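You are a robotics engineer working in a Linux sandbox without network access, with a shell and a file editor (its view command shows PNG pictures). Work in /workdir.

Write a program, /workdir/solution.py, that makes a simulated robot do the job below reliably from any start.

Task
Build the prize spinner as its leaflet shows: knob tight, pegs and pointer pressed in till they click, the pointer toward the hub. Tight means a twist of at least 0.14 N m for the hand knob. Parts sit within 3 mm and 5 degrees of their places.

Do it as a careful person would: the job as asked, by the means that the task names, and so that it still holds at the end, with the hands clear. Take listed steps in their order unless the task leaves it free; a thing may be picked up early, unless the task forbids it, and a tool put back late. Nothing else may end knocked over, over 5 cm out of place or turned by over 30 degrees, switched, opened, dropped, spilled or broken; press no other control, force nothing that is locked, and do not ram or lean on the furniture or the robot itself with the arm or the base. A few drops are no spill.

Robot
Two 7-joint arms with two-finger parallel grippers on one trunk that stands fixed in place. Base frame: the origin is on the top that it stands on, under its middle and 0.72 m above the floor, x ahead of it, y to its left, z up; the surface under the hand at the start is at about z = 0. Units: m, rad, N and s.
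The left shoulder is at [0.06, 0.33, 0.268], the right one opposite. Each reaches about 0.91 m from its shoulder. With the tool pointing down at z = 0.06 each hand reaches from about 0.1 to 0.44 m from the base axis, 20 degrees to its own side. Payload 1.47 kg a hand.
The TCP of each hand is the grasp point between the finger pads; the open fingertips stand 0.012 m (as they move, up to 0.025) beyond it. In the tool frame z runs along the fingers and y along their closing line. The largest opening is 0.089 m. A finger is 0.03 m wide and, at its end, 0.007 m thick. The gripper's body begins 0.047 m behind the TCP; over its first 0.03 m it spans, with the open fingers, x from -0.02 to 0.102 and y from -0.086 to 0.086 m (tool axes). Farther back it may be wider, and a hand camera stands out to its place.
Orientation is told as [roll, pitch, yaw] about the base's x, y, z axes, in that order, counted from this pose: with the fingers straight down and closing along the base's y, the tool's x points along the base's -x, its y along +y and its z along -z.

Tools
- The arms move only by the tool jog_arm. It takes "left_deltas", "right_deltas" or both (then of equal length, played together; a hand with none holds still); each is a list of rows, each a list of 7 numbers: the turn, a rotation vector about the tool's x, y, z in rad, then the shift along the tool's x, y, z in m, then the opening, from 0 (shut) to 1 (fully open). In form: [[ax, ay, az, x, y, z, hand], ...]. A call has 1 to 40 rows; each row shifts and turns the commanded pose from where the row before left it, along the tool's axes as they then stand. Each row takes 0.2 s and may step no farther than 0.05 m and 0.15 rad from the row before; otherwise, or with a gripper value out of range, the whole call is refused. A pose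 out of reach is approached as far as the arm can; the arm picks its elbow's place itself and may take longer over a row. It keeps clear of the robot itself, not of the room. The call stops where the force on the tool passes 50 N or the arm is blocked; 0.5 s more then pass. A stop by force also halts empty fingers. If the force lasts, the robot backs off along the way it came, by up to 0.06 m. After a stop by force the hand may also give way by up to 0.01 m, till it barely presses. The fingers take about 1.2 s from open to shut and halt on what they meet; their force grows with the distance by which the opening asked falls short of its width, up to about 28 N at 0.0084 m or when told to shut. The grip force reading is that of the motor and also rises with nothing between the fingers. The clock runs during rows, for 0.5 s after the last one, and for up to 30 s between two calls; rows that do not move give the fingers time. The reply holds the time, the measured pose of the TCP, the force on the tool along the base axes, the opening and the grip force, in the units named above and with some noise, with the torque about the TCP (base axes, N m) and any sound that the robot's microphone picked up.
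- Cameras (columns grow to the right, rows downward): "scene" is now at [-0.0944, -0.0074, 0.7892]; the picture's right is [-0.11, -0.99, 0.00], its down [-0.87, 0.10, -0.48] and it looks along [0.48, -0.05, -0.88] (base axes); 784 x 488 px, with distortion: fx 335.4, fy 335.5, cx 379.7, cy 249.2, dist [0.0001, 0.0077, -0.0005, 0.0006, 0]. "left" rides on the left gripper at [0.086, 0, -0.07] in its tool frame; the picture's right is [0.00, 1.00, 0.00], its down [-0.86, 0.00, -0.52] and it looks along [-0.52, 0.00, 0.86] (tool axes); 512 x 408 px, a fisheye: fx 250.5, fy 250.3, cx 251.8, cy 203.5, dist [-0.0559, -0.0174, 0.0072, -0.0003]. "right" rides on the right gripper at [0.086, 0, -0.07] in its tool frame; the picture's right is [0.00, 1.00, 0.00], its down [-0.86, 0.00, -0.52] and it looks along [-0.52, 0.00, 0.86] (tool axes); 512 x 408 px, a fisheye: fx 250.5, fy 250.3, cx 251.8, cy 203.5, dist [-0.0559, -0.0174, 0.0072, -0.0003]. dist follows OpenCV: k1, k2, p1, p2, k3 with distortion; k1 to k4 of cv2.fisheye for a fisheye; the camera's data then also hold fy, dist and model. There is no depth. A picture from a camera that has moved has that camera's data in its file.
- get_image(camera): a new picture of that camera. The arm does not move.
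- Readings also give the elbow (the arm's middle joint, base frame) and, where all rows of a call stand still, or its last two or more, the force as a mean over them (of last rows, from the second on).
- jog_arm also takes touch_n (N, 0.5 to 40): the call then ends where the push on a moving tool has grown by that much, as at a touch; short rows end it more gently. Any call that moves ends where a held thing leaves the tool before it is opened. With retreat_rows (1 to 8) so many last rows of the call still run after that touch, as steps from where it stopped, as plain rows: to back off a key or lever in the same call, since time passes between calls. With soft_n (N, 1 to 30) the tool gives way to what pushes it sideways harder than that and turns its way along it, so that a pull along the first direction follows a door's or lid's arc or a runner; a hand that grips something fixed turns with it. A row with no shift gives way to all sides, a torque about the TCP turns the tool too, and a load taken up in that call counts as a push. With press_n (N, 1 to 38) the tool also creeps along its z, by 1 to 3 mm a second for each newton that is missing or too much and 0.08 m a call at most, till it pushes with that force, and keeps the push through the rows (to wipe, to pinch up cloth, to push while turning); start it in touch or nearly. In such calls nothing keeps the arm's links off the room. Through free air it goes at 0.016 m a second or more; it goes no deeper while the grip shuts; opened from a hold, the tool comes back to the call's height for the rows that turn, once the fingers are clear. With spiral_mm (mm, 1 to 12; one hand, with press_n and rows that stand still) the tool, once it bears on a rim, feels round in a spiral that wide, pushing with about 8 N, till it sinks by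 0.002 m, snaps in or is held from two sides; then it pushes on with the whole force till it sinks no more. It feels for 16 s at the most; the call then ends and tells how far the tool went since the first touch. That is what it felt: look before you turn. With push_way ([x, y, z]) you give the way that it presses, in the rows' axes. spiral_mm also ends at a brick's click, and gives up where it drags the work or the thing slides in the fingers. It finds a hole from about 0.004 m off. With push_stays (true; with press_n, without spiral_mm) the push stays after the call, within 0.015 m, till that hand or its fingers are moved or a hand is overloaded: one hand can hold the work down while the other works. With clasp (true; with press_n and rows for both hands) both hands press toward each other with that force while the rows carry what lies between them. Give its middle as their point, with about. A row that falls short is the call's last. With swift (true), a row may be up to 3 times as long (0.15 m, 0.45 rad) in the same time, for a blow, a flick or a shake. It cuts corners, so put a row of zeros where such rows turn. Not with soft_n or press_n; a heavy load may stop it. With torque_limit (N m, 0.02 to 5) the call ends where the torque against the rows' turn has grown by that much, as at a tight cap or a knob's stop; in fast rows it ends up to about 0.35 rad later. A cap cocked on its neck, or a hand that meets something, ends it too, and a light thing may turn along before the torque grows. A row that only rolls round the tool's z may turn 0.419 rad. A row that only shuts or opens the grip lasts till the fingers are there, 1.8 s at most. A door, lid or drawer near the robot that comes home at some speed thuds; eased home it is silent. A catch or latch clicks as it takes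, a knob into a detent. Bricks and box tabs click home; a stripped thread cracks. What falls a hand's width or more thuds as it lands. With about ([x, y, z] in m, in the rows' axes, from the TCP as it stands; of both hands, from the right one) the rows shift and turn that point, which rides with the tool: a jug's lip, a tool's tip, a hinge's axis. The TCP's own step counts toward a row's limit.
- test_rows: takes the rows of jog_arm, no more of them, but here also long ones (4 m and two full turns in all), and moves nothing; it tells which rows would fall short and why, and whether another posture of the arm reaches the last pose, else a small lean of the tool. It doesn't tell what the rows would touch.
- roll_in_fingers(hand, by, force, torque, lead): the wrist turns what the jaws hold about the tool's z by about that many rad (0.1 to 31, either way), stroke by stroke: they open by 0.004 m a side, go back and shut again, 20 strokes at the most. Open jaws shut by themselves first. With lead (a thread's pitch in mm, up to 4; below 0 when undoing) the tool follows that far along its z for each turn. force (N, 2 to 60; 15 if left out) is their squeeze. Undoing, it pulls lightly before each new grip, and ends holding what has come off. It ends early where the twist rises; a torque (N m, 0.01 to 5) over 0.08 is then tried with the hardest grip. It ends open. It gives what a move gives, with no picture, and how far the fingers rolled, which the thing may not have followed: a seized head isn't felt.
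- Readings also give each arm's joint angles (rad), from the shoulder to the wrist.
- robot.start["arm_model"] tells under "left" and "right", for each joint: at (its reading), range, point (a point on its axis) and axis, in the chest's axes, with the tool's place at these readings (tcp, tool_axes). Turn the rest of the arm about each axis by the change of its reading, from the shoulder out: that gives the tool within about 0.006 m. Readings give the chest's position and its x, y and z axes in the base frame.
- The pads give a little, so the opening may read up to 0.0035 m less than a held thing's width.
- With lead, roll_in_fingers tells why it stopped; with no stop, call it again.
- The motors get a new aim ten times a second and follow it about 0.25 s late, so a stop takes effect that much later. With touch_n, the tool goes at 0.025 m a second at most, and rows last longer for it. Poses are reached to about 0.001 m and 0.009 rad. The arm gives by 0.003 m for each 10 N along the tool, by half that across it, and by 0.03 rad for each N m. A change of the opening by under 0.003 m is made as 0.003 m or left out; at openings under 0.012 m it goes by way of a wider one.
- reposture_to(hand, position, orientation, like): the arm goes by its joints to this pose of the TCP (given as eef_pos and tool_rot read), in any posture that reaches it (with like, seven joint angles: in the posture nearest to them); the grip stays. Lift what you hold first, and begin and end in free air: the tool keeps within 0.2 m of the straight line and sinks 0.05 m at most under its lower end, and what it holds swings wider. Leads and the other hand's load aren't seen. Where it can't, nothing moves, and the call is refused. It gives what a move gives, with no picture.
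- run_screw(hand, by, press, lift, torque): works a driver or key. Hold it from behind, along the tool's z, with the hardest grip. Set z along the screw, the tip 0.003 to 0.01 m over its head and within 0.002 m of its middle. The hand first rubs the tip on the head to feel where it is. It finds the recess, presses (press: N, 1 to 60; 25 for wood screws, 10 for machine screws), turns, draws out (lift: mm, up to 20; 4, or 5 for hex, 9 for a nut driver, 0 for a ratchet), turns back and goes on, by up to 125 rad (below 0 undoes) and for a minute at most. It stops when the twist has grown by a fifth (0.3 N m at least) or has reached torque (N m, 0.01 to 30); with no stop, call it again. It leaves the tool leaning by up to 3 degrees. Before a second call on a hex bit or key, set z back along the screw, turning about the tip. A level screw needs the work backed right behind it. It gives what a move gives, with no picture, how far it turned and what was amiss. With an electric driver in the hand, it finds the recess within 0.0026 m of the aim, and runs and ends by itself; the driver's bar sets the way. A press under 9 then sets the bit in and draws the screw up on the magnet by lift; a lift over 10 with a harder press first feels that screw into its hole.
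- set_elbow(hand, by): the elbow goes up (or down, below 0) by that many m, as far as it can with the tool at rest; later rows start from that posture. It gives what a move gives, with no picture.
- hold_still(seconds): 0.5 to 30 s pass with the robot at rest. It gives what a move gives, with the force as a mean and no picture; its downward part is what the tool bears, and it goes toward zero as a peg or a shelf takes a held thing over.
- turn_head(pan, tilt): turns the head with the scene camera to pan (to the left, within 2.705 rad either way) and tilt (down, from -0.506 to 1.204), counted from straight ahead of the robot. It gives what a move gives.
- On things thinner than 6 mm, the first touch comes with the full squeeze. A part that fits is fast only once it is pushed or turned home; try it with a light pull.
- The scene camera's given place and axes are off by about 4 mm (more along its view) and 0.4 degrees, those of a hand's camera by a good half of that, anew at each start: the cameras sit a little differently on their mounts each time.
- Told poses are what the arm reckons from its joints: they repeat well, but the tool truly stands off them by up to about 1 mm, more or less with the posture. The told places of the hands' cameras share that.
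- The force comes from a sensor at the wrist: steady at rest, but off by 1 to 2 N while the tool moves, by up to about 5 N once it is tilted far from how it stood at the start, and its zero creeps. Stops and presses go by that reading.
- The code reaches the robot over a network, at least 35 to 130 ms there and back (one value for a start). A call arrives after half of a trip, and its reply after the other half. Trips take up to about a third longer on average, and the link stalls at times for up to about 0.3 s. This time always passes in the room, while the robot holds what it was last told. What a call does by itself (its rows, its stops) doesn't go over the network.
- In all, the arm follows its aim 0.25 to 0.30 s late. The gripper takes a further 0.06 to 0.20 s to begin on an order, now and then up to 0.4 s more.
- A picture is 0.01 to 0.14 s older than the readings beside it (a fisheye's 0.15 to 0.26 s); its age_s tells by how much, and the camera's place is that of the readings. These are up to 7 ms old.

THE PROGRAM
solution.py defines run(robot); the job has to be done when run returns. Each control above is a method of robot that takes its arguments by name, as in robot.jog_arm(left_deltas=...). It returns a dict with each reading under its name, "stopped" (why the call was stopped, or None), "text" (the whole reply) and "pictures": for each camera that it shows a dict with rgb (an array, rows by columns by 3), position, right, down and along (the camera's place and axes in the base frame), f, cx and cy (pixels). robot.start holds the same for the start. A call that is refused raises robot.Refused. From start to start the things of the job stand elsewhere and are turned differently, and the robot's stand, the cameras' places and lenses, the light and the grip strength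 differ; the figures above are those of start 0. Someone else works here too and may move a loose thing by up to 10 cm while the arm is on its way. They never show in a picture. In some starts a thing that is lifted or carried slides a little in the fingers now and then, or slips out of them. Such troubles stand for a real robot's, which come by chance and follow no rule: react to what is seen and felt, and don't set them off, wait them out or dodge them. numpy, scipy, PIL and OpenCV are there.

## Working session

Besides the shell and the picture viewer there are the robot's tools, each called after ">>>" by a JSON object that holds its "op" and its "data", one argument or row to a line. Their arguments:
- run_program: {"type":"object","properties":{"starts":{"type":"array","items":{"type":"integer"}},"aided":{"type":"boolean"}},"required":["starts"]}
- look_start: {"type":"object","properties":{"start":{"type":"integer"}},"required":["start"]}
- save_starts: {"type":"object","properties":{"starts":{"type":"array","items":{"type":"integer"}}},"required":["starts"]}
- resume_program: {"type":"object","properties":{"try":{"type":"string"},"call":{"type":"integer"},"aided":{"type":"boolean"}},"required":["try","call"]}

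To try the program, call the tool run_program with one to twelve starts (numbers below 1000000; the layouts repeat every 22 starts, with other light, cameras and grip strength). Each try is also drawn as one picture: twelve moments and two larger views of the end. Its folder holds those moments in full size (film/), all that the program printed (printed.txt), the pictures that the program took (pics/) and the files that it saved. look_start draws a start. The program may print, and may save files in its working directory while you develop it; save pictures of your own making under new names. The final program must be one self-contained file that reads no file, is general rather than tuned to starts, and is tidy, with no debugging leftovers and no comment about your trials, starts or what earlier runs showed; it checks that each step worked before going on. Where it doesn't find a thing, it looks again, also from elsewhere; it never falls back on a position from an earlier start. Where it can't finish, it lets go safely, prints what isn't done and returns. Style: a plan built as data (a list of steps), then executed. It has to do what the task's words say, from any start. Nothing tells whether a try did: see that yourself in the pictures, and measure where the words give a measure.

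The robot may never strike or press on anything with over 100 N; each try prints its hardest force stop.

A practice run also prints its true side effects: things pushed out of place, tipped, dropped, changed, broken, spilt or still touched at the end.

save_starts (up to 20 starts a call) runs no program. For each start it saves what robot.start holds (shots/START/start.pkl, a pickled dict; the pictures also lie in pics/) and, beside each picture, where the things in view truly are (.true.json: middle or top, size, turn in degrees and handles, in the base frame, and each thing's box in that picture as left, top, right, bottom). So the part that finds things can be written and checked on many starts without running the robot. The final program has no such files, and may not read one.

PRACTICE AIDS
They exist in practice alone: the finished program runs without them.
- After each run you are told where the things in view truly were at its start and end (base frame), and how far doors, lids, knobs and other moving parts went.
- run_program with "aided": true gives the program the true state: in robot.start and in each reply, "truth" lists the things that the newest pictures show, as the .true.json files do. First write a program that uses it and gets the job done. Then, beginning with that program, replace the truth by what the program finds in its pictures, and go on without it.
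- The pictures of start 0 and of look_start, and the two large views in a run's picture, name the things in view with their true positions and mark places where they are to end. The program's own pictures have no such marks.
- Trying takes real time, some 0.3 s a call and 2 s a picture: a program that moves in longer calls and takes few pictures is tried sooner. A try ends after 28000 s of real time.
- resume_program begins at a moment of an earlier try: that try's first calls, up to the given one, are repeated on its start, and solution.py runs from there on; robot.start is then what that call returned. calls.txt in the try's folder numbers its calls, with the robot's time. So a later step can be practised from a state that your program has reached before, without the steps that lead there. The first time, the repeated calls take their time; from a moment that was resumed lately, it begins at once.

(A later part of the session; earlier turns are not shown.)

```bash
cd /workdir && cat src/e_work.py
```

```text
# ------------------------------------------------------------------ the work

SEATS = {"collar": 0.0, "bearing": 0.014, "wheel": 0.023, "washer": 0.050, "knob": 0.055}    # over the deck
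AXLE_SHOULDER, AXLE_TIP = 0.0548, 0.062
AXLE = Shape([Prism(circle(3.85, 16), 0, 54.8, 1.5)])
LEAN = 0.2              # lets a hand work close to its shoulder
STATION = -1.5 * SECTOR     # where on the wheel, seen from the axle, the pegs are pressed in
ROCKING = 0.04          # the wheel tips by this angle under a peg that is pressed in
NUDGE = [1 * MM, 1 * MM, 0, 0, 0, 0]
TURNING = [0, 0, 0, 0, 0, 0.05]
SPINNING = [3 * MM, 3 * MM, 0.1 * MM, 0.002, 0.002, 0.1]
PLAY = {WHEEL: [2 * MM, 2 * MM, 0, 0.01, 0.01, 0.03], KNOB: [2 * MM, 0, 0, 0, 0, 0]}    # in the fingers
OTHER_WIDTHS = {TOPPLED[PEG]: [0.03], TOPPLED[POINTER]: [0.016, 0.027, 0.033]}
FLANK = 0.2             # the turn that lays a flank of the pointer's head flat on a pad
HOLE = Shape([], [trace(circle(3.5, 24), 0)])
BESIDE_SOCKET = SOCKET - 0.02 * Y      # where the held pointer's tenon shows against the plain deck
DECK_CORNER = SOCKET - 0.06 * Y        # where it is well clear of the wheel
SOCKET_RIM = Shape([], [PLINTH.shape.marks])
TENON = Shape([Prism(rectangle(-5, 5, -5, 5), 0, 12.5, 1.5), Prism(rectangle(-7.8, 7.8, -7.8, 7.8), 12.5, 30, 2)],
              plain=POINTER.shape.solids[:2])
TENON_EDGE = np.array([5 * MM, 0, 0])  # the middle of its end's edge on the camera's side
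PEG_LENGTH, PEG_DEPTH, TENON_DEPTH = 0.030, 0.008, 0.012
FAR_LIMIT = 0.52        # the hands stay short of this, as the leaflets lean back from here
CROSS_REACH = 0.2       # how far a hand reaches over to the other's side
PEG_TILT = 0.26         # a tilted peg dips into its hole from farther off
RIM_DEPTH = 3.0 * MM    # how far the rocking wheel's rim sinks under a peg
HOLDING = 0.36          # a peg stays put in the fingers up to this share of their squeeze
RECLINE, BOW = 1.05, 0.55   # how far a hand that rights a toppled part may lean from its camera and toward it
BOARD_MIDDLE = np.array([0.065, 0.05, 0])   # in the plinth's axes
BENCHES = {"left": Pose(np.array([0.035, 0.125, 0])).spun(math.pi / 2),     # free places in the board's axes,
           "right": Pose(np.array([0.06, -0.335, 0])).spun(-math.pi / 2)}   # turned toward their hand's side
TIGHT = 0.18            # N m, with a margin over what is asked


class Workshop:
    """What is known about the kit, and the skills that build it."""

    def __init__(self, robot):
        self.hands = {side: Hand(robot, side) for side in ("left", "right")}
        self.board = None
        self.plinth = None
        self.loose_wheel = None     # its pose while it waits on the board
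        self.wheel = None           # its pose, once it is on the axle
        self.stack = []             # the parts on the axle
        self.pegged = set()         # the holes that hold a peg
        self.proud = None           # the hole whose peg has not clicked yet
        self.pointer = None         # its pose, once it is in the socket
        self.sighted = {}           # where loose parts were last seen
        self.height_error = 0.0     # by how much the wheel seems too high
        self.peg_offsets = []       # how far beside its hole's seen place each peg went in
        self.failed_grasps = 0
        self.slid = np.zeros(3)     # how far the spinner has been slid out of the way

    # ---- looking

    def seat(self, part):
        return self.plinth.shifted(UP * SEATS[part.name])

    def peg_seat(self, hole):
        return self.wheel @ Pose(HOLES[hole] - UP * PEG_DEPTH)

    def built(self):
        """The shapes and poses of what has been fitted so far."""
        return ([(part.shape, self.wheel if part is WHEEL else self.seat(part)) for part in self.stack]
                + [(PEG.shape, self.peg_seat(hole)) for hole in self.pegged])

    def solids(self):
        """The shapes and poses of all that a loose part may lie on or against."""
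        waiting = [] if BEARING in self.stack else [(WHEEL.shape, self.loose_wheel)]
        return [(FURNITURE, self.board), (PLINTH.shape, self.plinth), *waiting, *self.built()]

    def tops(self):
        """The heights of the spinner's faces that a loose part may have come to rest on."""
        return [self.plinth.at[2]] + ([self.wheel.place(WHEEL.eye)[2]] if self.wheel else [])

    def bears(self, point, overhang):
        """Whether there is a floor at point for a loose part that may reach so far over its edge."""
        x, y, _ = self.plinth.inverse().place(point)
        off_plinth = max(-0.09 - x, x - 0.14, abs(y) - 0.09)
        off_wheel = math.hypot(x, y) - 0.095 if self.wheel else math.inf
        if point[2] > DECK + 0.015:
            return off_wheel < overhang
        if point[2] > RACK_TOP + 0.005:
            return off_plinth < overhang and off_wheel > -overhang
        if point[2] < BOARD / 2 and FURNITURE.holds(self.board.inverse().place(point), -5 * MM):
            return False
        return off_plinth > -overhang and point[0] < FAR_LIMIT + overhang

    def rests(self, part):
        return [*part.rests, *self.tops()] if part.small else part.rests

    def loose(self, view, part, middle, reach, rests=None):
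        """The poses of the loose parts of this kind within reach of middle."""
        eye = view.camera.at
        seated = np.reshape([self.peg_seat(hole).place(PEG.middle) - eye for hole in self.pegged], (-1, 3))

        def possible(point):
            in_line = np.linalg.norm(np.cross(seated, unit(point + UP * 0.01 - eye)), axis=1) < 0.7 * PEG.width
            if not part.small:
                return point[0] < FAR_LIMIT
            return self.bears(point, part.fallen * part.height / 3) and not in_line.any()

        blinds = self.solids() if part.fallen else self.built()
        return find(view, part, middle, reach, blinds, rests or self.rests(part), possible)

    def spot(self, view, part, middle, reach, wary):
        """Pairs of a kind and a pose for such loose parts; toppled ones are looked for when wary."""
        standing = self.loose(view, part, middle, reach)
        fallen = []
        if wary and part in TOPPLED:
            taken = [pose.place(part.middle) for pose in standing]
            fallen = [pose for pose in self.loose(view, TOPPLED[part], middle, reach)
                      if all(view.between(pose.place(part.middle), other) > 0.07 for other in taken)]
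        found = [(part, pose) for pose in standing] + [(TOPPLED[part], pose) for pose in fallen[:3]]
        return sorted(found, key=lambda pair: self.in_peg_rack(*pair))

    def in_peg_rack(self, kind, pose):
        return kind is PEG and np.linalg.norm(level(self.board.place(RACK_HOLES) - pose.at), axis=1).min() < 0.008

    def lookout(self, hand, target, twist, height=0.2, lean=None):
        """A pose from which the hand's camera looks down on target."""
        yaw = hand.outward(target) + twist
        at = level(target) + 0.03 * heading(yaw) + UP * height
        at[0] = np.clip(at[0], 0.27, FAR_LIMIT - 0.12)
        cramped = np.linalg.norm(level(at - hand.shoulder)) < 0.24
        return Pose(at, downward(yaw, LEAN * cramped * math.cos(twist) if lean is None else lean))

    def overlook(self, hand):
        """Goes to where the hand's camera sees the whole spinner."""
        hand.travel(self.lookout(hand, self.plinth.at, 0.7, 0.21), None if hand.load else FULL_WIDTH)

    def views(self, hand, around):
        """Yields a view of around, and then views of all the hand's side of the board."""
        for twist in (0.6, 2.4):
            for target in (around, *(np.array([0.33, y * hand.sign, 0.0]) for y in (0.37, 0.2, 0.03))):
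                hand.travel(self.lookout(hand, target, twist), FULL_WIDTH)
                yield hand.look()

    def locate(self, hand, part, around):
        for view in self.views(hand, around):
            for pose in self.loose(view, part, view.camera.at, 0.22):
                return pose
        raise Trouble(f"the {part.name} is nowhere to be seen")

    def places(self, hand, part):
        """Yields where a loose part seems to be: the places noted earlier, then those that new views show."""
        noted, lost = self.sighted.setdefault(part, []), hand.lost_at is not None
        around = hand.lost_at if lost else np.array([0.32, 0.28 * hand.sign, 0.0])
        while noted:
            yield noted.pop(0)
        for number, view in enumerate(self.views(hand, around)):
            # A peg that was lost is sought before another is taken from the rack.
            noted += [pose.at + level(pose.axes @ part.middle)
                      for kind, pose in self.spot(view, part, view.camera.at, 0.22, lost)
                      if hand.sign * pose.at[1] > -CROSS_REACH
                      and not (lost and number < 3 and self.in_peg_rack(kind, pose))]
            while noted:
                yield noted.pop(0)
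        hand.lost_at = around

    def calibrate(self, hand, wheel):
        """Learns how the hand's camera sits, from four views of the wheel."""
        views = []
        for twist, lean in ((0.7, 0.3), (0.7, -0.2), (2.0, 0.0), (1.35, 0.0)):
            hand.travel(self.lookout(hand, wheel.at, twist, max(0.165, wheel.at[2] + 0.12), lean), FULL_WIDTH)
            views.append(hand.look())
        mount, wheel, miss = fit_mount(views, WHEEL.shape, wheel)
        print("  calibrate", hand.side, mount[:3] / MM, np.degrees(mount[3:]), wheel.at / MM, np.degrees(wheel.tilt), miss)  #dbg
        if miss > 0.6 or np.linalg.norm(mount[:3]) > 0.01:
            raise Trouble("the views of the wheel do not agree")
        hand.mount = mount
        return wheel

    def follow(self, hand, view):
        """Updates where the spinner stands from a view; tells by how much it had moved."""
        before, held = self.plinth, hand.shown_load(view)
        if self.wheel:
            blinds = held + [item for item in self.built() if item[0] is not WHEEL.shape]
            sighting = clearest(fit([view], WHEEL.shape, self.wheel.spun(angle), SPINNING, 5, blinds)
                                for angle in (0, -0.04, 0.04))
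            if sighting.support < 0.7:
                sighting = settle_wheel(view, self.wheel, SPINNING, blinds)
            found = [sighting.pose]
            if sighting.support <= 0.6:
                found = find(view, WHEEL, before.at, 0.13, held, [self.wheel.at[2]])
                found = [pose for pose in found if pose.tilt < 0.05]
            if not found:
                raise Trouble("the wheel is not to be seen on the axle")
            self.wheel = Pose(level(found[0].at) + UP * self.wheel.at[2]).spun(found[0].yaw)
            self.plinth = Pose(level(self.wheel.at) + UP * before.at[2], before.axes)
        else:
            sighting = fit([view], PLINTH.shape, before, ON_BOARD, 5, held + self.built())
            found = [sighting.pose] if sighting.support > 0.55 else find(view, PLINTH, before.at, 0.13, held, [DECK])
            if not found:
                raise Trouble("the plinth is not to be seen")
            # A view in which the loose wheel hides the plinth tells only whether that has been moved.
            hidden = BEARING in self.stack and (held or sighting.support < 0.85)
            if not hidden or np.linalg.norm(level(found[0].at - before.at)) > 6 * MM:
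                plinth = Pose(found[0].at).spun(found[0].yaw)
                self.plinth = fit([view], AXLE, plinth, [0.5 * MM, 0.5 * MM, 0, 0, 0, 0], 2, held + self.built()).pose
        print("   follow", found[0].at / MM, "yaw %.2f tilt %.2f sup %.2f" % (np.degrees(found[0].yaw), np.degrees(found[0].tilt), sighting.support), sighting.count)  #dbg
        return np.linalg.norm(level(self.plinth.at - before.at))

    def survey(self, hand):
        """Sees afresh where the spinner stands, which holes hold a peg, and whether the pointer is in its socket."""
        self.overlook(hand)
        view = hand.look()
        self.follow(hand, view)
        if self.wheel:
            held = hand.shown_load(view)
            self.plinth = clearest(fit([view], PLINTH.shape, self.plinth.spun(angle), TURNING, 5, held + self.built())
                                   for angle in np.radians(np.arange(-45, 46, 3))).pose
            blinds = held + [(part.shape, self.seat(part)) for part in self.stack if part is not WHEEL]
            for hole in range(len(HOLES)):
                empty = fit([view], HOLE, Pose(self.wheel.place(HOLES[hole])), NUDGE, 2, blinds).support
                taken = fit([view], PEG.shape, self.peg_seat(hole), NUDGE, 2, blinds).support
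                print("   survey", hole, hole in self.pegged, "%.2f %.2f" % (empty, taken))  #dbg
                if empty > 0.8 and taken < 0.5:
                    self.pegged.discard(hole)
                elif taken > 0.8 and empty < 0.8 and hole not in self.pegged:
                    self.pegged.add(hole)
                    self.proud = hole
            self.proud = self.proud if self.proud in self.pegged else None
            print("   plinth yaw %.2f" % np.degrees(self.plinth.yaw))  #dbg
        if self.pointer:
            seat = self.plinth @ Pose(SOCKET - UP * TENON_DEPTH)
            blinds = [(PLINTH.shape, self.plinth), *self.built()]
            sighting = fit([view], POINTER.shape, seat, np.add(NUDGE, TURNING), 3, blinds)
            print("  pointer", (sighting.pose.at - self.pointer.at) / MM, sighting.support, sighting.count)  #dbg
            self.pointer, hand.lost_at = (sighting.pose, None) if sighting.support > 0.5 else (None, seat.at)

    def check_hold(self, hand, view, lifted=True):
        """Updates how the held part sits in the fingers."""
        part, hold = hand.load.part, hand.load.hold
        before = view.tool @ hold.shifted(Y * (np.median(hand.middles or [0.0]) - hold.at[1]))
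        spread = np.array(PLAY.get(part, [2 * MM, 0, 0, 0, 0.02, 0]))
        sighting = clearest(fit([view], part.shape, before, spread, reach) for reach in (3, 8))
        # A part that has slid down in the fingers shows as if it had come toward the camera.
        toward_camera = (sighting.pose.place(part.eye) - before.place(part.eye)) @ view.tool.axes[:, 0]
        if lifted and (toward_camera > (1.3 if part is PEG else 0.7) * MM or sighting.support < 0.5):
            print("   slid?", toward_camera / MM, sighting.support)  #dbg
            spread[[0, 2]] = 0.3 * MM, 5 * MM
            slid = clearest(fit([view], part.shape, before.shifted(UP * -drop * MM), spread, 5) for drop in (2, 5, 8))
            sighting = slid if slid.support > sighting.support - 0.1 else sighting
        change = before.inverse() @ sighting.pose  #dbg
        print("   hold", part.name, (sighting.pose.at - before.at) @ view.tool.axes / MM, np.degrees(turn_vector(change.axes)), "sup %.2f" % sighting.support, sighting.count, "tw %.2f" % (toward_camera / MM))  #dbg
        if sighting.support > 0.4:
            hand.load.hold = view.tool.inverse() @ sighting.pose
< truncated lines 251-609 >
...opped, hand.force, hand.twist(hand.tool))  #dbg
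            if hand.stopped:
                break
        hand.grip(0.0)
        idle = hand.torque[2]
        for _ in range(8):
            hand.jog([hand.aim.spun(-0.01)])
            twist = hand.torque[2] - idle
            print("  twist", twist, np.degrees(tool_yaw(hand.tool)), idle)  #dbg
            if twist > TIGHT:
                break
        hand.ease()
        hand.grip(part.width + 0.012)
        if twist <= TIGHT:
            raise Trouble("the knob is not tight yet")
        self.check_seated(hand, part)

    def hole_bearing(self, hole):
        """How far the hole lies anticlockwise from the station."""
        return wrap(self.wheel.yaw + bearing(HOLES[hole]) - self.plinth.yaw - STATION)

    def empty_holes(self):
        return [hole for hole in range(len(HOLES)) if hole not in self.pegged]

    def station_hole(self):
        return min(self.empty_holes(), key=lambda hole: abs(self.hole_bearing(hole)))

    def over_hole(self, hand, point, tilt=ROCKING):
        """The tool's pose that holds the peg's end at point, its top tilted outward, with the camera outside."""
        outward = bearing(point - self.wheel.at)
        upright = Pose(point).spun(outward + math.pi - tool_yaw(hand.holding_at(Pose(point))))
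        return hand.holding_at(Pose(point, turn(tilt * np.cross(UP, heading(outward))) @ upright.axes))

    def aim_peg(self, hand):
        """Holds the peg over the next hole and sees both in one picture; gives the hole and its mouth."""
        for _ in range(3):
            if abs(self.hole_bearing(self.station_hole())) > 0.6 * SECTOR:
                self.put_back(hand)
                raise Trouble("the wheel has spun on")
            mouth = self.wheel.place(HOLES[self.station_hole()])
            hand.travel(self.over_hole(hand, mouth + UP * 0.023))
            view = hand.look()
            self.check_hold(hand, view)
            self.follow(hand, view)
            hole = self.station_hole()
            rim = fit([view], HOLE, Pose(self.wheel.place(HOLES[hole])), NUDGE, 3, hand.shown_load(view))
            print("   rim", (rim.pose.at - self.wheel.place(HOLES[hole])) @ view.tool.axes / MM, "sup %.2f" % rim.support, rim.count)  #dbg
            if rim.support > 0.7 and rim.count >= 14 and np.linalg.norm(rim.pose.at - mouth) < 0.012:
                return hole, rim.pose.at
        raise Trouble("the next hole is not to be seen")

    def enter_hole(self, hand, mouth, misses):
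        """Slides the tilted peg across the hole, rights it and pushes lightly; tells whether it sank in."""
        outward = unit(level(mouth - self.wheel.at))
        along = np.cross(UP, outward)
        side, radial, _ = sunflower(misses)
        target = mouth + along * (side + sum(self.peg_offsets) / (len(self.peg_offsets) + 0.5)) + outward * radial / 2

        def pose(tilt, out, height):
            return self.over_hole(hand, target + (outward * out + UP * height) * MM, tilt)

        hand.move(pose(PEG_TILT, -1.5, 3), 0.01)
        hand.tare()
        hand.jog([pose(PEG_TILT, -1.5, height) for height in (1.5, 0, -1.2)])
        offset = (hand.carried.at - mouth) @ along
        hand.jog([pose(PEG_TILT, out, -2) for out in (-1.5, -0.9, -0.3, 0.3, 0.9, 0.9)]
                 + [pose(*row) for row in np.linspace([PEG_TILT, 0.9, -2], [ROCKING, 0.2, -3.6], 6)[1:]])
        print("  try %d aim %.2f at %.2f out %.2f F %.1f" % (misses, (target - mouth) @ along / MM, offset / MM, (hand.carried.at - mouth) @ outward / MM, hand.pressure))  #dbg
        depths, forces = [mouth[2] - hand.carried.at[2]], [hand.pressure]
        firm, softness = max(2.5, forces[0]), 0.0
        steps = hand.push(hand.load.hold.at, target + outward * 0.2 * MM, 1 * MM)
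        while firm < 5 and forces[-1] < min(firm + 4.5, 8) and depths[-1] < RIM_DEPTH + PEG_DEPTH:
            depths.append(mouth[2] - next(steps))
            forces.append(max(hand.pressure, forces[-1]))
            if forces[-1] > firm + 2:
                softness = (depths[-1] - np.interp(firm, forces, depths)) / (forces[-1] - firm)
                if softness < 0.08 * MM:
                    break
        print("   slope %.2f" % (softness / MM))  #dbg
        if softness > 0.18 * MM or hand.clicked:
            self.peg_offsets.append(offset)
            return True
        slid = np.interp(firm, forces, depths) - RIM_DEPTH - 0.08 * MM * (firm - 2.5)
        if abs(slid) > 0.8 * MM:
            print("   slid", slid / MM)  #dbg
            hand.load.hold = hand.load.hold.nudged(np.r_[UP * 0.7 * slid, 0, 0, 0])
        return firm >= 5 and hand.tug(depths[-1] + 4 * MM)

    def wedge_peg(self, hand, mouth, wrings):
        """Pushes the peg on as hard as the fingers can hold it."""
        line = mouth - 0.5 * MM * unit(level(mouth - self.wheel.at))
        for height in hand.push(hand.load.hold.at, line, 1.4 * MM):
            if hand.pressure > HOLDING * hand.squeeze and not hand.clicked:
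                hand.wring()
                wrings -= 1
            if hand.clicked or not wrings or height < mouth[2] - RIM_DEPTH - PEG_DEPTH - MM:
                return

    def set_peg(self, hand):
        """Leaves the held peg standing fast in the next hole, between the loosened fingers."""
        for misses in range(16):
            if hand.load.hold.at[2] < FINGERTIP + PEG.grip_height - 4 * MM:
                self.put_back(hand)
                self.pick(hand, PEG)
            hole, mouth = self.aim_peg(hand)
            if self.enter_hole(hand, mouth, misses):
                self.wedge_peg(hand, mouth, 3)
                if hand.clicked:
                    break
                if hand.tug(0.011):
                    self.wedge_peg(hand, mouth, 1)
                    break
            else:
                hand.ease(0.01)
        else:
            raise Trouble("the peg does not find its hole")
        self.pegged.add(hole)
        self.proud = None if hand.clicked else hole
        felt, seen = (bearing(point - self.wheel.at) for point in (hand.carried.at, self.peg_seat(hole).at))
        self.wheel = self.wheel.spun(wrap(felt - seen))
        hand.ease(2.5 * MM)
        hand.release(1.5 * MM)

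    def press_home(self, hand, part, seat, proud):
        """Presses with the shut fingers on the top of a part that stands proud of its seat, until it clicks."""
        top = seat.at + UP * (part.height + proud)
        over = Pose(top + UP * (FINGERTIP + 8 * MM), downward(tool_yaw(hand.tool)))
        hand.grip(hand.width + 0.01)
        hand.move(hand.aim.shifted(UP * max(0.0, over.at[2] + 4 * MM - hand.aim.at[2])), 0.01)
        hand.travel(over, 0.0)
        hand.grip(0.0)
        hand.move(over.shifted(UP * -7 * MM))
        hand.tare()
        for height in hand.push(UP * FINGERTIP, top, 1.6 * MM):
            if hand.clicked or hand.pressure > 28 or hand.drag > 7 or height < top[2] - 0.014:
                break
        home = hand.clicked or (hand.pressure > 28 and hand.drag < 7 and height < top[2] - proud + 1 * MM)
        hand.ease(0.012)
        if not home:
            raise Trouble(f"the {part.name} did not click")

    def fit_peg(self, hand, part, number):
        """Presses a peg into the next hole until it clicks."""
        while len(self.pegged) < number or self.proud is not None:
            if self.proud is None:
                if not hand.load and hand.lost_at is None:
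                    self.turn_wheel(hand)
                self.pick(hand, PEG)
                self.set_peg(hand)
            else:
                self.press_home(hand, part, self.peg_seat(self.proud), 6 * MM)
                self.proud = None

    def check_pegs(self, hand):
        """Makes sure that every hole holds a peg."""
        self.survey(hand)
        self.fit_peg(hand, PEG, len(HOLES))
        self.turn_wheel(hand)

    def turn_wheel(self, hand):
        """Turns the wheel by its pegs until an empty hole is at the station, or else until it stands as at first."""
        for _ in range(10):
            if self.empty_holes():
                angle = min((SECTOR / 2 - self.hole_bearing(hole)) % (2 * math.pi) - SECTOR / 2
                            for hole in self.empty_holes())
            else:
                angle = wrap(self.plinth.yaw - self.wheel.yaw)
            if abs(angle) < (SECTOR / 2 if self.empty_holes() else 0.05):
                return
            angle = np.clip(angle, -SECTOR, 1.25 * SECTOR)
            hole = min(self.pegged, key=lambda hole: abs(self.hole_bearing(hole) + angle / 2 - SECTOR / 2))
            self.straddle(hand, hole)
            self.crank(hand, angle)
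            self.follow(hand, hand.look())
        raise Trouble("the wheel does not stay where it is turned")

    def straddle(self, hand, hole):
        """Takes a seated peg loosely between the fingers."""
        def around_peg():
            seat = self.peg_seat(hole).at
            axes = downward(bearing(seat - self.wheel.at) + math.pi)
            return Pose(seat + UP * (PEG.grip_height + 2 * MM + FINGERTIP), axes)

        astray = hand.tool.place(UP * FINGERTIP) - around_peg().place(UP * FINGERTIP)
        if np.linalg.norm(level(astray)) > 6 * MM or astray[2] > 4 * MM:
            for _ in range(3):
                over = around_peg().shifted(UP * 0.024)
                hand.travel(over, PEG.width + 0.02)
                self.follow(hand, hand.look())
                if np.linalg.norm(level(around_peg().at - over.at)) < 3 * MM:
                    break
            if not hand.feel_to(around_peg(), 4):
                raise Trouble("the fingers met the peg")
            hand.grip(PEG.width + 1.5 * MM)

    def crank(self, hand, angle):
        """Turns the wheel by the peg that stands loosely between the fingers."""
        axle = Pose(self.wheel.at)
        arm = axle.inverse() @ hand.aim
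        count = max(1, math.ceil(abs(angle) / 0.07))
        shares = 0.5 - 0.5 * np.cos(np.linspace(0, math.pi, count + 1)[1:])
        hand.jog([axle.spun(angle * share) @ arm for share in shares])
        self.wheel = self.wheel.spun(angle)
        hand.grip(PEG.width + 0.014)
        hand.rise()

    def gauge_pointer(self, hand):
        """Learns how the held pointer hangs in the fingers, by a touch on the deck's corner and a look."""
        over = Pose(DECK_CORNER + UP * 0.075)
        hand.travel(hand.holding_at(self.plinth @ over))
        self.follow(hand, hand.look())
        hand.travel(hand.holding_at(self.plinth @ over))
        hand.move(hand.aim.shifted(UP * -0.05), 0.02)
        if hand.feel_to(hand.aim.shifted(UP * -0.035), 2.5):
            raise Trouble("the pointer did not meet the deck")
        print("  gauge", (hand.carried.at[2] - self.plinth.at[2]) / MM)  #dbg
        hand.load.hold = hand.tool.inverse() @ hand.carried.shifted(UP * (self.plinth.at[2] - hand.carried.at[2]))
        hand.ease(0.025)
        self.check_pointer_hold(hand, hand.look())

    def check_pointer_hold(self, hand, view):
        """Updates where the held pointer's tenon is.  The pointer counts as askew only if it clearly looks so."""
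        def find_pointer(foot, pitches, spread):
            guesses = [Pose(foot, turn(pitch * view.tool.axes[:, 1]) @ before.spun(angle).axes)
                       for angle in (0, -FLANK, FLANK) for pitch in pitches]
            return clearest(fit([view], POINTER.shape, guess, spread, 3) for guess in guesses)

        before = view.tool @ hand.load.hold
        shifts = np.outer(np.arange(25, -25, -0.5) * MM, unit(level(view.tool.axes[:, 0])))
        redness = colours(view, before.place(TENON_EDGE) + shifts)[:, 1]
        shift = shifts[np.cumsum(redness - np.percentile(redness, [10, 90]).mean()).argmin()]   # to where red begins
        upright = find_pointer(before.at, [0], [1 * MM, 1 * MM, 0, 0.005, 0.005, 0.05])
        askew = find_pointer(before.at + shift, np.arange(-7, 8) * 0.05, [0.5 * MM, 1 * MM, 0, 0.01, 0.03, 0.05])
        tenon = fit([view], TENON, (askew if askew.support > upright.support + 0.08 else upright).pose, NUDGE, 3)
        change = before.inverse() @ tenon.pose  #dbg
        print("   hold pointer", change.at / MM, np.degrees(turn_vector(change.axes)), "sup %.2f %.2f | %.2f shift %.1f" % (upright.support, askew.support, tenon.support, shift @ before.axes[:, 0] / MM))  #dbg
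        if tenon.support < 0.45:
            raise Trouble("the pointer does not sit right in the fingers")
        hand.load.hold = view.tool.inverse() @ tenon.pose

    def set_pointer(self, hand):
        """Leaves the held pointer standing in its socket."""
        self.gauge_pointer(hand)
        hand.move(hand.holding_at(self.plinth @ Pose(BESIDE_SOCKET + UP * 0.025)), 0.02)
        view = hand.look()
        self.check_pointer_hold(hand, view)
        blinds = self.built() + hand.shown_load(view)
        plinth = fit([view], PLINTH.shape, self.plinth, np.add(NUDGE, TURNING), 8, blinds).pose
        socket = fit([view], SOCKET_RIM, plinth, NUDGE, 3, blinds)
        print("  socket", socket.pose.at / MM, np.degrees(socket.pose.yaw), socket.support, socket.count)  #dbg
        if socket.support < 0.6:
            raise Trouble("the socket is not to be seen")
        mouth = socket.pose @ Pose(SOCKET)
        hand.move(hand.holding_at(mouth.shifted(UP * 0.015)), 0.01)
        if not hand.feel_to(hand.holding_at(mouth.shifted(UP * 3 * MM)), 4) or not hand.tap_in(mouth, 3 * MM):
            raise Trouble("the pointer missed its socket")
        for height in hand.push(hand.load.hold.at, hand.carried.at, 1.6 * MM):
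            if hand.pressure > 5 or height < mouth.at[2] - TENON_DEPTH - 5 * MM:
                break
        if height > mouth.at[2] - TENON_DEPTH / 2:
            hand.ease(0.012)
            raise Trouble("the pointer sticks in its socket")
        self.pointer = mouth.shifted(UP * -TENON_DEPTH)
        hand.ease()
        hand.release(2 * MM)

    def fit_pointer(self, hand, part):
        """Presses the pointer into its socket, its tip toward the hub."""
        if not self.pointer:
            self.pick(hand, part)
            self.set_pointer(hand)
        self.press_home(hand, part, self.pointer, 2 * MM)

    def slide_back(self, hand):
        """Brings the spinner back to its place if it was slid out of the way."""
        if np.linalg.norm(self.slid) > 0.01:
            self.slide_spinner(hand, -self.slid)

    def inspect(self, hand):
        """Looks the finished spinner over."""
        self.survey(hand)
        if self.empty_holes() or not self.pointer:
            raise Trouble("a peg or the pointer is not to be seen in its place")

    def recover(self, hand):
        """Frees the hand after a trouble and looks at the spinner again."""
        if not hand.load and hand.opening < 0.06:
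            hand.grip(hand.width + 0.008)
        self.sighted.clear()
        hand.rise()
        if self.plinth and hand.mount.any():
            self.survey(hand)
```

```bash
cd /workdir && K='.' D='^$' python3 dev/sum.py runs/083_start1041 | cut -c1-170 | grep -E '^==|try|slid|slope|thud' | head -120
```

```text
== set up the left camera (call 0, look 0, t 0)
== find the plinth (call 10, look 5, t 12)
== put the collar on the axle (call 12, look 6, t 16)
== put the bearing on the axle (call 44, look 12, t 61)
== put the wheel on the axle (call 75, look 18, t 101)
== set up the right camera (call 106, look 23, t 142)
== put the washer on the axle (call 116, look 27, t 157)
== screw the knob tight (call 148, look 33, t 199)
== press in peg 1 (call 208, look 43, t 439)
 try 0 aim 0.00 at -0.08 out 1.18 F 2.7 | 66.5/5.2 <slope 0.04>
 try 1 aim -0.18 at 0.35 out 0.16 F 1.2 | 66.0/1.7 65.2/2.8 64.7/4.9 64.4/5.9 64.3/6.4 63.7/8.1 <slope 0.31> 62.9/8.9 62.0/10.5 SNAP w58.5/4.2
== turn the wheel on after peg 1 (call 247, look 49, t 498)
== press in peg 2 (call 251, look 50, t 504)
 try 0 aim 0.23 at 0.22 out 0.62 F 3.0 | 66.5/5.1 66.4/6.9 <slope 0.08>
 try 1 aim 0.05 at 0.51 out 0.31 F 3.1 | 66.3/4.9 66.3/4.6 66.2/6.7 66.0/9.0 <slope 0.08>
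 try 2 aim 0.26 at 0.51 out -0.13 F 2.0 | 65.8/2.0 64.8/3.4 64.7/4.6 64.3/5.8 64.1/6.4 63.9/8.7 <slope 0.25> 62.8/8.8 61.9/11.4 SNAP w58.9/4.4
== turn the wheel on after peg 2 (call 299, look 56, t 569)
== press in peg 3 (call 303, look 57, t 574)
 try 0 aim 0.34 at 0.10 out 0.80 F 2.6 | 66.5/4.6 66.3/6.9 <slope 0.07>
 try 1 aim 0.16 at 0.58 out 0.69 F 3.6 | 66.3/5.1 66.2/7.6 66.1/10.2 <slope 0.07>
 try 2 aim 0.37 at -0.11 out 0.70 F 3.4 | 65.4/3.2 64.9/4.4 64.7/5.1 64.2/6.5 64.1/7.1 63.8/8.7 <slope 0.30> 62.5/9.9 61.9/12.2 SNAP w58.5/4.8
== turn the wheel on after peg 3 (call 350, look 63, t 640)
== press in peg 4 (call 354, look 64, t 645)
 try 0 aim 0.21 at 0.18 out 0.42 F 3.3 | 66.0/5.3 65.9/5.7 65.8/7.6 <slope 0.07>
 try 1 aim 0.03 at 0.58 out 0.39 F 0.6 | 66.3/2.4 66.0/4.9 65.8/6.9 65.7/8.5 <slope 0.10>
 try 2 aim 0.25 at 0.36 out 0.06 F 0.4 | 66.1/1.9 66.1/4.4 66.0/6.1 <slope 0.03>
 try 3 aim 0.48 at 0.21 out 0.67 F 0.3 | 65.6/3.1 65.2/4.5 65.1/6.2 65.2/6.5 65.0/8.3 <slope 0.11>
 try 4 aim -0.28 at -0.38 out -0.68 F 1.5 | 65.8/2.7 65.5/4.4 65.3/6.1 65.0/7.8 <slope 0.16>
 try 5 aim 0.69 at 0.98 out 0.41 F 0.4 | 65.7/2.5 65.5/4.7 65.4/6.4 <slope 0.08>
 try 6 aim 0.06 at 0.63 out 0.77 F 0.2 | 65.8/1.9 65.6/4.3 65.4/5.8 65.2/7.7 <slope 0.11>
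 try 7 aim -0.09 at -0.80 out -0.07 F 2.6 | 65.3/4.8 <slope 0.05> <slid 0.81>
 try 8 aim 0.88 at 0.33 out 0.48 F 2.4 | 66.0/4.6 <slope 0.05>
 try 9 aim -0.48 at -0.83 out 1.07 F 2.1 | 65.9/3.1 65.7/4.5 65.5/6.5 65.5/8.2 <slope 0.09>
 try 10 aim 0.55 at 0.43 out 0.33 F 2.0 | 65.8/2.5 65.7/4.4 65.6/6.2 <slope 0.05>
 try 11 aim 0.46 at 0.63 out 0.86 F 2.3 | 65.9/4.2 65.8/4.4 65.7/6.5 <slope 0.05>
 try 12 aim -0.53 at -0.34 out -0.64 F 2.8 | 66.0/4.0 65.8/4.4 65.5/5.9 64.6/6.5 64.0/7.6 <slope 0.48> 63.4/9.1 62.4/8.7 61.5/10.7 SNAP w58.8/5.7
== turn the wheel on after peg 4 (call 494, look 80, t 815)
== press in peg 5 (call 498, look 81, t 819)
 try 0 aim 0.09 at 0.66 out 0.75 F 2.2 | 66.5/4.4 66.1/4.4 66.2/6.0 66.1/8.2 <slope 0.10>
 try 1 aim -0.09 at -0.07 out -0.29 F 1.1 | 66.3/2.7 66.3/3.1 65.8/4.6 65.3/5.9 64.8/6.1 64.0/7.6 <slope 0.46> 63.6/9.3 62.5/9.1 61.7/11.4 SNAP w58.1/4.0
== turn the wheel on after peg 5 (call 539, look 86, t 874)
== press in peg 6 (call 543, look 87, t 880)
 try 0 aim 0.06 at 0.06 out -0.54 F 1.8 | 66.6/3.5 66.0/5.1 65.8/5.6 65.1/6.0 64.9/7.1 <slope 0.43> 64.5/8.7 63.2/8.5 62.4/10.4 SNAP w59.3/4.7
== turn the wheel on after peg 6 (call 573, look 91, t 923)
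== press in peg 7 (call 577, look 92, t 928)
 try 0 aim 0.06 at 0.08 out 0.28 F 3.4 | 66.5/4.8 66.3/7.0 66.2/9.2 <slope 0.07>
 try 1 aim -0.12 at -0.24 out 0.25 F 0.6 | 65.9/2.2 65.1/3.6 64.8/5.1 64.1/6.6 64.1/6.9 63.4/7.6 <slope 0.46> 62.5/10.2 w61.9/6.8 61.1/7.4 SNAP 58.7/7.3
== turn the wheel on after peg 7 (call 617, look 97, t 984)
== press in peg 8 (call 621, look 98, t 990)
 try 0 aim 0.02 at 0.31 out 0.52 F 3.5 | 66.5/5.3 66.3/7.4 66.2/9.8 <slope 0.08>
 try 1 aim -0.16 at 0.41 out 0.67 F 3.1 | 66.6/5.2 <slope 0.05>
 try 2 aim 0.05 at 0.57 out 0.28 F 2.7 | 66.7/5.0 <slope 0.04>
 try 3 aim 0.29 at 0.37 out 1.21 F 2.8 | 66.4/3.3 66.3/5.0 <slope 0.04>
 try 4 aim -0.47 at -0.22 out -0.48 F 2.3 | 66.2/3.2 66.1/3.8 65.9/5.4 65.1/6.9 64.9/7.3 <slope 0.38> 64.7/9.3 64.1/10.3 w62.1/7.3 62.0/9.2 61.7/13.8 SNAP w58.2/5.1
== turn the wheel on after peg 8 (call 688, look 108, t 1086)
== check the pegs (call 692, look 109, t 1092)
== press in the pointer (call 694, look 110, t 1095)
== have the spinner back in its place (call 748, look 117, t 1164)
== look the spinner over (call 748, look 117, t 1164)
== clear the hand away (call 751, look 118, t 1169)
```

```bash
cd /workdir && K='.' D='^$' python3 dev/sum.py runs/083_start1043 | cut -c1-190 | grep -n -B32 -A30 'did not slide' | head -100
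```

```text
39- lowered to [0.35 -0.04 14.96] [-0.1 0.5 -0.3]
40- follow [288.68 -81.73 36.22] yaw 0.42 tilt 0.12 sup 0.96 142
41- seated bearing [-0.07 0.16 0.2] 0.81
42-== put the wheel on the axle (call 74, look 18, t 101)
43- found wheel [(409.8, 271.3, 12.5, 0.98, 0)]
44- grasp: 36 free 0
45- wheel [409.88 271.50 13.20] 0.16 0.96
46- grasp: 36 free 0
47- gripped 0.03 [-0.17 -0.04 -0.30]
48- centred by -0.20
49- hold wheel [-0.09 -0.01 0.00] [0.02 -0.05 1.91] sup 0.95 181 tw -0.09
50- hold wheel [-0.01 0.01 0.] [-0.09 0.07 0.00] sup 0.96 181 tw -0.03
51- follow [288.61 -81.40 35.85] yaw 0.44 tilt 0.09 sup 0.94 52
52-   > #0(-0.1,0.3)-0.9/0.2 #0(-0.2,-0.)-1.5/0.1 #0(-0.1,-0.1)-3.1/0.1
53- lowered to [0.22 0.37 23.91] [-0.1 0.1 -1.9]
54- follow [289.21 -81.41 59.37] yaw 0.46 tilt 0.06 sup 0.97 223
55- seated wheel [-0.21 -0.05 0.57] 0.95
56-== set up the right camera (call 103, look 23, t 140)
57- calibrate right [-3.09 1.33 -1.09] [-0.10 0.00 -0.22] [288.76 -81.34 60.88] 0.10 0.19
58-== put the washer on the axle (call 112, look 27, t 156)
59- found washer [(384.9, -401.5, 12, 0.98)]
60- found washer [(381.1, -398.2, 20, 0.96)]
61- grasp: 40 free 0
62- found washer [(379.3, -399.6, 20, 0.76)]
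63- foot [381.11 -399.17 22.71]
64- found washer [(379.3, -399.6, 20, 0.76)]
65- grasp: 40 free 0
66- gripped 0.02 [-0.06 0.29 -0.7]
67- centred by 0.32
68- hold washer [1.28 0. -0.] [0. 0.97 0.] sup 0.81 50 tw 1.22
69- hold washer [0.29 0. -0.00] [0. 0.71 -0.] sup 0.82 50 tw 0.25
70- follow [288.54 -81.29 60.93] yaw 0.47 tilt 0.03 sup 0.93 202
71:put the washer on the axle: the washer did not slide onto the axle
72- follow [288.94 -81.21 60.86] yaw 0.50 tilt 0.02 sup 0.96 244
73- survey 0 False 1.00 0.40
74- survey 1 False 0.88 0.17
75- survey 2 False 1.00 0.10
76- survey 3 False 1.00 0.23
77- survey 4 False 1.00 0.17
78- survey 5 False 1.00 0.05
79- survey 6 False 1.00 0.10
80- survey 7 False 1.00 0.17
81- plinth yaw 0.26
82- hold washer [-0.10 -0. 0.00] [0. 0.46 0.] sup 0.80 50 tw -0.13
83- follow [288.57 -81.29 60.91] yaw 0.46 tilt 0.05 sup 0.93 203
84-   > #0(0.5,-0.4)-1.2/-0.1 #0(0.5,-0.1)-2.1/0.1 #0(0.3,-0.2)-3.2/1.7
85- lowered to [0.19 -0.28 51.64] [-0.5 -0.4 0.5]
86- follow [288.67 -81.62 60.84] yaw 0.52 tilt 0.07 sup 0.95 220
87- seated washer [0.06 -0.06 -0.91] 0.91
88-== screw the knob tight (call 153, look 35, t 209)
89- found knob [(381.6, -320.9, 12, 0.83)]
90- found knob [(380.3, -320.8, 12, 0.85)]
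91- found knob [(380.3, -320.8, 12, 0.85)]
92- grasp: 36 free 0
93- found knob [(381.4, -320.4, 12, 0.85)]
94- foot [380.30 -321.25 13.89]
95- found knob [(381.4, -320.4, 12, 0.85)]
96- grasp: 36 free 0
97- gripped 0.03 [0.16 -0.18 0.2]
98- centred by 0.35
99- hold knob [1.36 -0. -0.00] [0. 0. 0.] sup 0.62 41 tw 1.37
100- hold knob [-0.03 0. 0.] [0. 0. 0.] sup 0.72 41 tw -0.03
101- follow [288.67 -81.50 60.91] yaw 0.53 tilt 0.05 sup 0.92 185
```

```bash
cd /workdir && grep -n -B14 -A6 'did not slide' runs/083_start1043/printed.txt | cut -c1-220; grep -n 'did not slide' -B40 src/e_work.py | sed -n 1,90p
```

```text
63-  calibrate right [-3.0981  1.3368 -1.0935] [-0.1068  0.0053 -0.2218] [288.7698 -81.3487  60.8854] 0.10913299052519332 0.19863825737564153
64-== put the washer on the axle (call 112, look 27, t 156)
65-    found washer [(384.9, -401.5, 12.0, 0.98)]
66-    found washer [(381.1, -398.2, 20.0, 0.96)]
67-   grasp: 40 free 0
68-    found washer [(379.3, -399.6, 20.0, 0.76)]
69-   foot [ 381.1165 -399.1752   22.7132]
70-    found washer [(379.3, -399.6, 20.0, 0.76)]
71-   grasp: 40 free 0
72-  gripped 0.026 [-0.0657  0.2996 -0.7   ]
73-   centred by 0.3248994118490445
74-   hold washer [ 1.2844  0.     -0.    ] [0.    0.974 0.   ] sup 0.81 50 tw 1.22
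75-   hold washer [ 0.2972  0.     -0.0051] [ 0.      0.7119 -0.    ] sup 0.82 50 tw 0.25
76-   follow [288.5495 -81.294   60.9315] yaw 0.47 tilt 0.03 sup 0.93 202
77:put the washer on the axle: the washer did not slide onto the axle
78-   follow [288.947  -81.2144  60.8654] yaw 0.50 tilt 0.02 sup 0.96 244
79-   survey 0 False 1.00 0.40
80-   survey 1 False 0.88 0.17
81-   survey 2 False 1.00 0.10
82-   survey 3 False 1.00 0.23
83-   survey 4 False 1.00 0.17
500-
501-    def line_up(self, hand):
502-        """Brings the held part just over the axle's tip."""
503-        aside = (Y * 0.13 + UP * 0.04) * (hand.load.part is WHEEL)      # lets the camera see past the wheel
504-        for _ in range(3):
505-            hand.travel(hand.holding_at(self.over_axle(hand, AXLE_TIP + 0.015)).shifted(aside))
506-            view = hand.look()
507-            self.check_hold(hand, view)
508-            if self.follow(hand, view) < 5 * MM:
509-                break
510-        hand.travel(hand.holding_at(self.over_axle(hand, AXLE_TIP + 0.015)))
511-        hand.move(hand.holding_at(self.over_axle(hand, AXLE_TIP + 2 * MM)), 0.01)
512-
513-    def stack_up(self, hand, part, put_on):
514-        """Brings a part to the axle and puts it on.  One that slips out over the axle is sought there first."""
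515-        self.pick(hand, part)
516-        load = hand.load
517-        try:
518-            self.line_up(hand)
519-            put_on(hand, part)
520-        finally:
521-            pose = hand.tool @ load.hold
522-            if not hand.load and np.linalg.norm(level(pose.at - self.plinth.at)) < 8 * MM:
523-                self.stack.append(part)
524-                if part is WHEEL:
525-                    self.wheel = self.seat(WHEEL).spun(pose.yaw - self.plinth.yaw)
526-
527-    def unstack(self, hand, part):
528-        """Notes that a part is not on the axle after all."""
529-        self.stack.remove(part)
530-        hand.lost_at = self.plinth.at
531-        if part is WHEEL:
532-            self.wheel = None
533-        raise Trouble(f"the {part.name} is not in its place")
534-
535-    def slide_down(self, hand, part):
536-        """Guides the held part down the axle to its seat, and lets go."""
537-        if not (hand.feel_to(hand.holding_at(self.over_axle(hand, AXLE_SHOULDER + 2 * MM)), 4)
538-                and hand.tap_in(self.over_axle(hand, AXLE_SHOULDER), 3 * MM)):
539-            hand.move(hand.tool.shifted(UP * 0.012))
540:            raise Trouble(f"the {part.name} did not slide onto the axle")
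```

```bash
cd /workdir && cat src/d_hands.py
```

```text
# --------------------------------------------------------------------- hands

FULL_WIDTH = 0.0888
FINGER_WIDTH = 0.03
FINGERTIP = 0.0247      # how far the fingertips stand beyond the TCP
CLEAR_HEIGHT = 0.135    # all that stands on the board is lower than this
LOOSE_HEIGHT = 0.09     # and all loose parts are lower than this
SIDEWAYS_GIVE = 0.3     # a loaded arm yields outward by this share of what it yields upward


@dataclass
class Load:
    part: Part
    hold: Pose          # the part in the tool's axes
    home: Pose          # where the part stood


class Hand:
    """One arm.  It keeps track of the pose that was commanded, as rows build on that."""

    def __init__(self, robot, side):
        self.robot, self.side = robot, side
        self.sign = 1 if side == "left" else -1
        self.shoulder = np.array([0.06, 0.33 * self.sign, 0.268])
        self.mount = np.zeros(6)
        self.camera_places = []     # the tool in the camera's axes, as told with each picture
        self.middles = []           # where the camera saw the middle between the fingers
        self.load = None
        self.lost_at = None         # where its load slipped out
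        self.clicked = False
        self.read(robot.start)
        self.tare()
        self.opening = self.width
        self.aim = self.tool

    def read(self, reply):
        side = self.side
        rotation = Rotation.from_euler("xyz", reply[side + "_tool_rot"]).as_matrix()
        self.tool = Pose(np.array(reply[side + "_eef_pos"]), rotation @ TOOL_DOWN)
        self.force = np.array(reply[side + "_ft_force"])
        self.torque = np.array(reply[side + "_wrist_torque"])
        self.width = reply[side + "_width"]
        self.squeeze = reply[side + "_grip_force"]
        self.joints = reply[side + "_joint angles"]
        self.stopped = reply["stopped"]
        self.clicked |= any(line.startswith("heard:") and ("snap" in line or "click" in line)
                            for line in reply["text"].splitlines())

    def tare(self):
        """From now on pressure, drag and clicked tell what is new."""
        self.idle, self.clicked = self.force, False

    @property
    def pressure(self):
        """How hard the hand pushes down."""
        return self.force[2] - self.idle[2]

    @property
    def drag(self):
        """How hard it is pushed sideways."""
        return np.linalg.norm(level(self.force - self.idle))

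    @property
    def carried(self):
        """Where the held part is."""
        return self.tool @ self.load.hold

    def holding_at(self, pose):
        """The tool's pose that puts the held part at pose."""
        return pose @ self.load.hold.inverse()

    def shown_load(self, view):
        """The held part, if any, as something in the view's way."""
        return [(self.load.part.shape, view.tool @ self.load.hold)] if self.load else []

    def outward(self, point):
        return bearing(point - self.shoulder)

    def twist(self, pose, near=math.pi):
        """How far the wrist is wound at this pose; it reaches from about 0.3 to 5.9."""
        return near + wrap(tool_yaw(pose) - self.outward(pose.at) - near)

    def path(self, goal, step):
        """Poses on a straight line to goal, turning the way that the wrist can go."""
        start = self.aim
        twist_from = self.twist(start, math.pi + self.sign * self.joints[6])
        small = np.linalg.norm(turn_vector(start.axes.T @ goal.axes)) < 0.2
        twist_to = self.twist(goal, twist_from if small else math.pi)
        lean_from, lean_to = (turn_vector(swing(-UP, pose.axes[:, 2])) for pose in (start, goal))
        count = max(1, math.ceil(np.linalg.norm(goal.at - start.at) / step))
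        while True:
            poses = []
            for share in np.linspace(0, 1, count + 1):
                at = start.at + share * (goal.at - start.at)
                yaw = self.outward(at) + twist_from + share * (twist_to - twist_from)
                poses.append(Pose(at, turn(lean_from + share * (lean_to - lean_from)) @ downward(yaw)))
            if all(np.linalg.norm(turn_vector(a.axes.T @ b.axes)) < 0.145 for a, b in zip(poses, poses[1:])):
                return poses[1:]
            count += 1

    def jog(self, poses, **options):
        """Runs through the poses, one a row."""
        rows, before = [], self.aim
        for pose in poses:
            step = before.inverse() @ pose
            rows.append([*map(float, np.r_[turn_vector(step.axes), step.at]), min(1.0, self.opening / FULL_WIDTH)])
            before = pose
        for first in range(0, len(rows), 40):
            self.read(self.robot.jog_arm(**{self.side + "_deltas": rows[first:first + 40]}, **options))
            if self.stopped:
                break
        self.aim = self.tool if self.stopped or "press_n" in options else poses[-1]
        if self.load and self.opening == 0 and self.width < self.load.part.width / 2:
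            part, self.load, self.lost_at = self.load.part, None, self.tool.at
            raise Trouble(f"the {part.name} slipped out of the fingers")

    def move(self, goal, step=0.04):
        """Goes to goal through free air and makes sure that it got there."""
        for _ in range(3):
            self.jog(self.path(goal, step))
            if self.stopped:
                raise Trouble(f"the {self.side} arm was stopped: {self.stopped}")
            error = self.tool.at - goal.at
            error_turn = turn_vector(self.tool.axes @ goal.axes.T)
            if np.linalg.norm(error) < 1.8 * MM and np.linalg.norm(error_turn) < 0.015:
                self.aim = Pose(goal.at + 0.25 * error, turn(0.25 * error_turn) @ goal.axes)
                return
            print("   resync", self.side, error / MM, error_turn, self.force)  #dbg
            if self.force @ unit(error) > 7:
                self.ease()
                raise Trouble(f"the {self.side} hand met something")
            self.aim = self.tool
        raise Trouble(f"the {self.side} hand cannot reach {np.round(goal.at, 3)}")

    def feel_to(self, goal, newtons):
        """Goes slowly toward goal; tells whether it got there without meeting that force."""
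        self.jog(self.path(goal, 0.004), touch_n=newtons)
        return not self.stopped

    def rise(self):
        """Goes straight up until the fingers and their load clear everything."""
        lowest = min(self.aim.at[2] - FINGERTIP, self.carried.at[2] if self.load else math.inf)
        if lowest < CLEAR_HEIGHT - 0.005:
            self.move(self.aim.shifted(UP * (CLEAR_HEIGHT - lowest)), 0.025)

    def is_over(self, goal):
        turned = np.linalg.norm(turn_vector(self.aim.axes.T @ goal.axes))
        return turned < 0.3 and np.linalg.norm(level(goal.at - self.aim.at)) < 0.012

    def travel(self, goal, opening=None):
        """Goes up, across and down to goal."""
        across = not self.is_over(goal)
        if across:
            self.rise()
        self.opening = self.opening if opening is None else opening
        height = CLEAR_HEIGHT + max(FINGERTIP, self.tool.at[2] - self.carried.at[2] if self.load else 0)
        if across and goal.at[2] < height - 0.005:
            self.move(Pose(level(goal.at) + UP * height, goal.axes))
        self.move(goal, 0.03)

    def alight(self, goal, opening):
        """Travels to goal, feeling its way down where loose parts may stand; tells whether it met nothing."""
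        height = max(goal.at[2], LOOSE_HEIGHT + FINGERTIP)
        if self.aim.at[2] > height or not self.is_over(goal):
            self.travel(Pose(level(goal.at) + UP * height, goal.axes), opening)
        self.opening = opening
        if not self.feel_to(goal, 6):
            self.ease(0.01)
            return False
        self.move(goal)
        return True

    def tap_in(self, mouth, depth):
        """Finds the close fit that the held part enters at mouth by light taps around it; tells whether it is in."""
        self.move(self.holding_at(mouth.shifted(UP * 2 * MM)), 0.01)
        self.tare()
        middle = self.aim.shifted(0.5 * level(mouth.at - self.carried.at))
        sink, taps, lift = 3 * MM, 0, []
        while taps < 60:
            spot = middle.shifted(sunflower(taps) - UP * sink)
            self.jog([spot.shifted(UP * height * MM) for height in lift] + [spot])
            print("     tap", taps, np.round((self.carried.at - mouth.at) / MM, 1), round(self.pressure, 1))  #dbg
            if mouth.at[2] - self.carried.at[2] >= depth:
                return True
            if self.pressure > 1.5:
                sink, taps, lift = sink - MM * (self.pressure > 5), taps + 1, [4, 4, 2]
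            else:
                sink, lift = sink + 1.2 * MM, []
        self.ease(5 * MM)
        return False

    def push(self, anchor, line, step):
        """Presses down step by step, keeping the tool's point anchor on the plumb line through line.

        Yields that point's height after each step.
        """
        stiff = 0.0
        while True:
            before = self.tool.place(anchor)
            astray = level(line - before)
            astray[abs(astray) < 0.5 * MM] = 0
            give = SIDEWAYS_GIVE * stiff * step * heading(self.outward(line))
            self.jog([self.aim.shifted(0.6 * astray - give - UP * step)])
            if self.stopped:
                raise Trouble(f"the {self.side} arm was stopped: {self.stopped}")
            height = self.tool.place(anchor)[2]
            stiff = np.clip(1 - (before[2] - height) / step, 0, 1) * (self.pressure > 1.5)
            print("     push z %.2f F %.1f side %s f %s" % (height / MM, self.pressure, np.round((self.tool.place(anchor) - line)[:2] / MM, 2), self.force[:2]))  #dbg
            yield height

    def wring(self):
        """Twists the held part to and fro about its upright axis, which eases a tight fit."""
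        axis = Pose(self.carried.at)
        arm = axis.inverse() @ self.aim
        self.jog([axis.spun(angle) @ arm for angle in (0.08, 0.14, 0.04, -0.08, -0.14, -0.04, 0)])
        print("     push z %.2f F %.1f side [0 0] f [0 0]" % (self.carried.at[2] / MM, self.pressure))  #dbg

    def tug(self, height):
        """Lifts the held part by up to height, but stops if it is held fast; tells whether it is."""
        self.ease()
        start = self.aim
        for share in np.linspace(0, 1, round(height / (1.4 * MM)) + 1)[1:]:
            self.jog([start.shifted(UP * height * share)])
            print("     tug %.1f %.1f" % ((self.tool.at[2] - start.at[2]) / MM, self.pressure))  #dbg
            if self.pressure < -2:
                self.jog(self.path(start, 3 * MM))
                return True
        return False

    def ease(self, up=0.0):
        """Takes the load off the arm by asking for the pose that it has."""
        self.jog([self.tool.shifted(UP * up * share) for share in ((0.2, 0.5, 1) if up else (0,))])

    def grip(self, opening):
        self.opening = opening
        self.jog([self.aim])

    def release(self, margin=0.012):
        part, self.load = self.load.part, None
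        self.grip(max(part.width, self.width) + margin)

    def roll(self, **options):
        self.read(self.robot.roll_in_fingers(hand=self.side, **options))
        self.aim, self.opening = self.tool, self.width

    def look(self):
        """A picture at rest.  The camera's pose is told more finely than the tool's, so the view goes by that."""
        time.sleep(0.45)
        picture = self.robot.get_image(camera=self.side)["pictures"][self.side]
        camera = told_pose(picture)
        self.camera_places.append(camera.inverse() @ self.tool)
        tool = Pose(np.mean([place.at for place in self.camera_places], axis=0),
                    Rotation.from_matrix([place.axes for place in self.camera_places]).mean().as_matrix())
        view = View(picture, camera @ tool, self.mount)
        middle = finger_middle(view, self.width) if self.load else None
        if middle is not None:
            self.middles.append(middle)
        view.blinds.append((finger_shape(self.width), view.tool))
        return view
```

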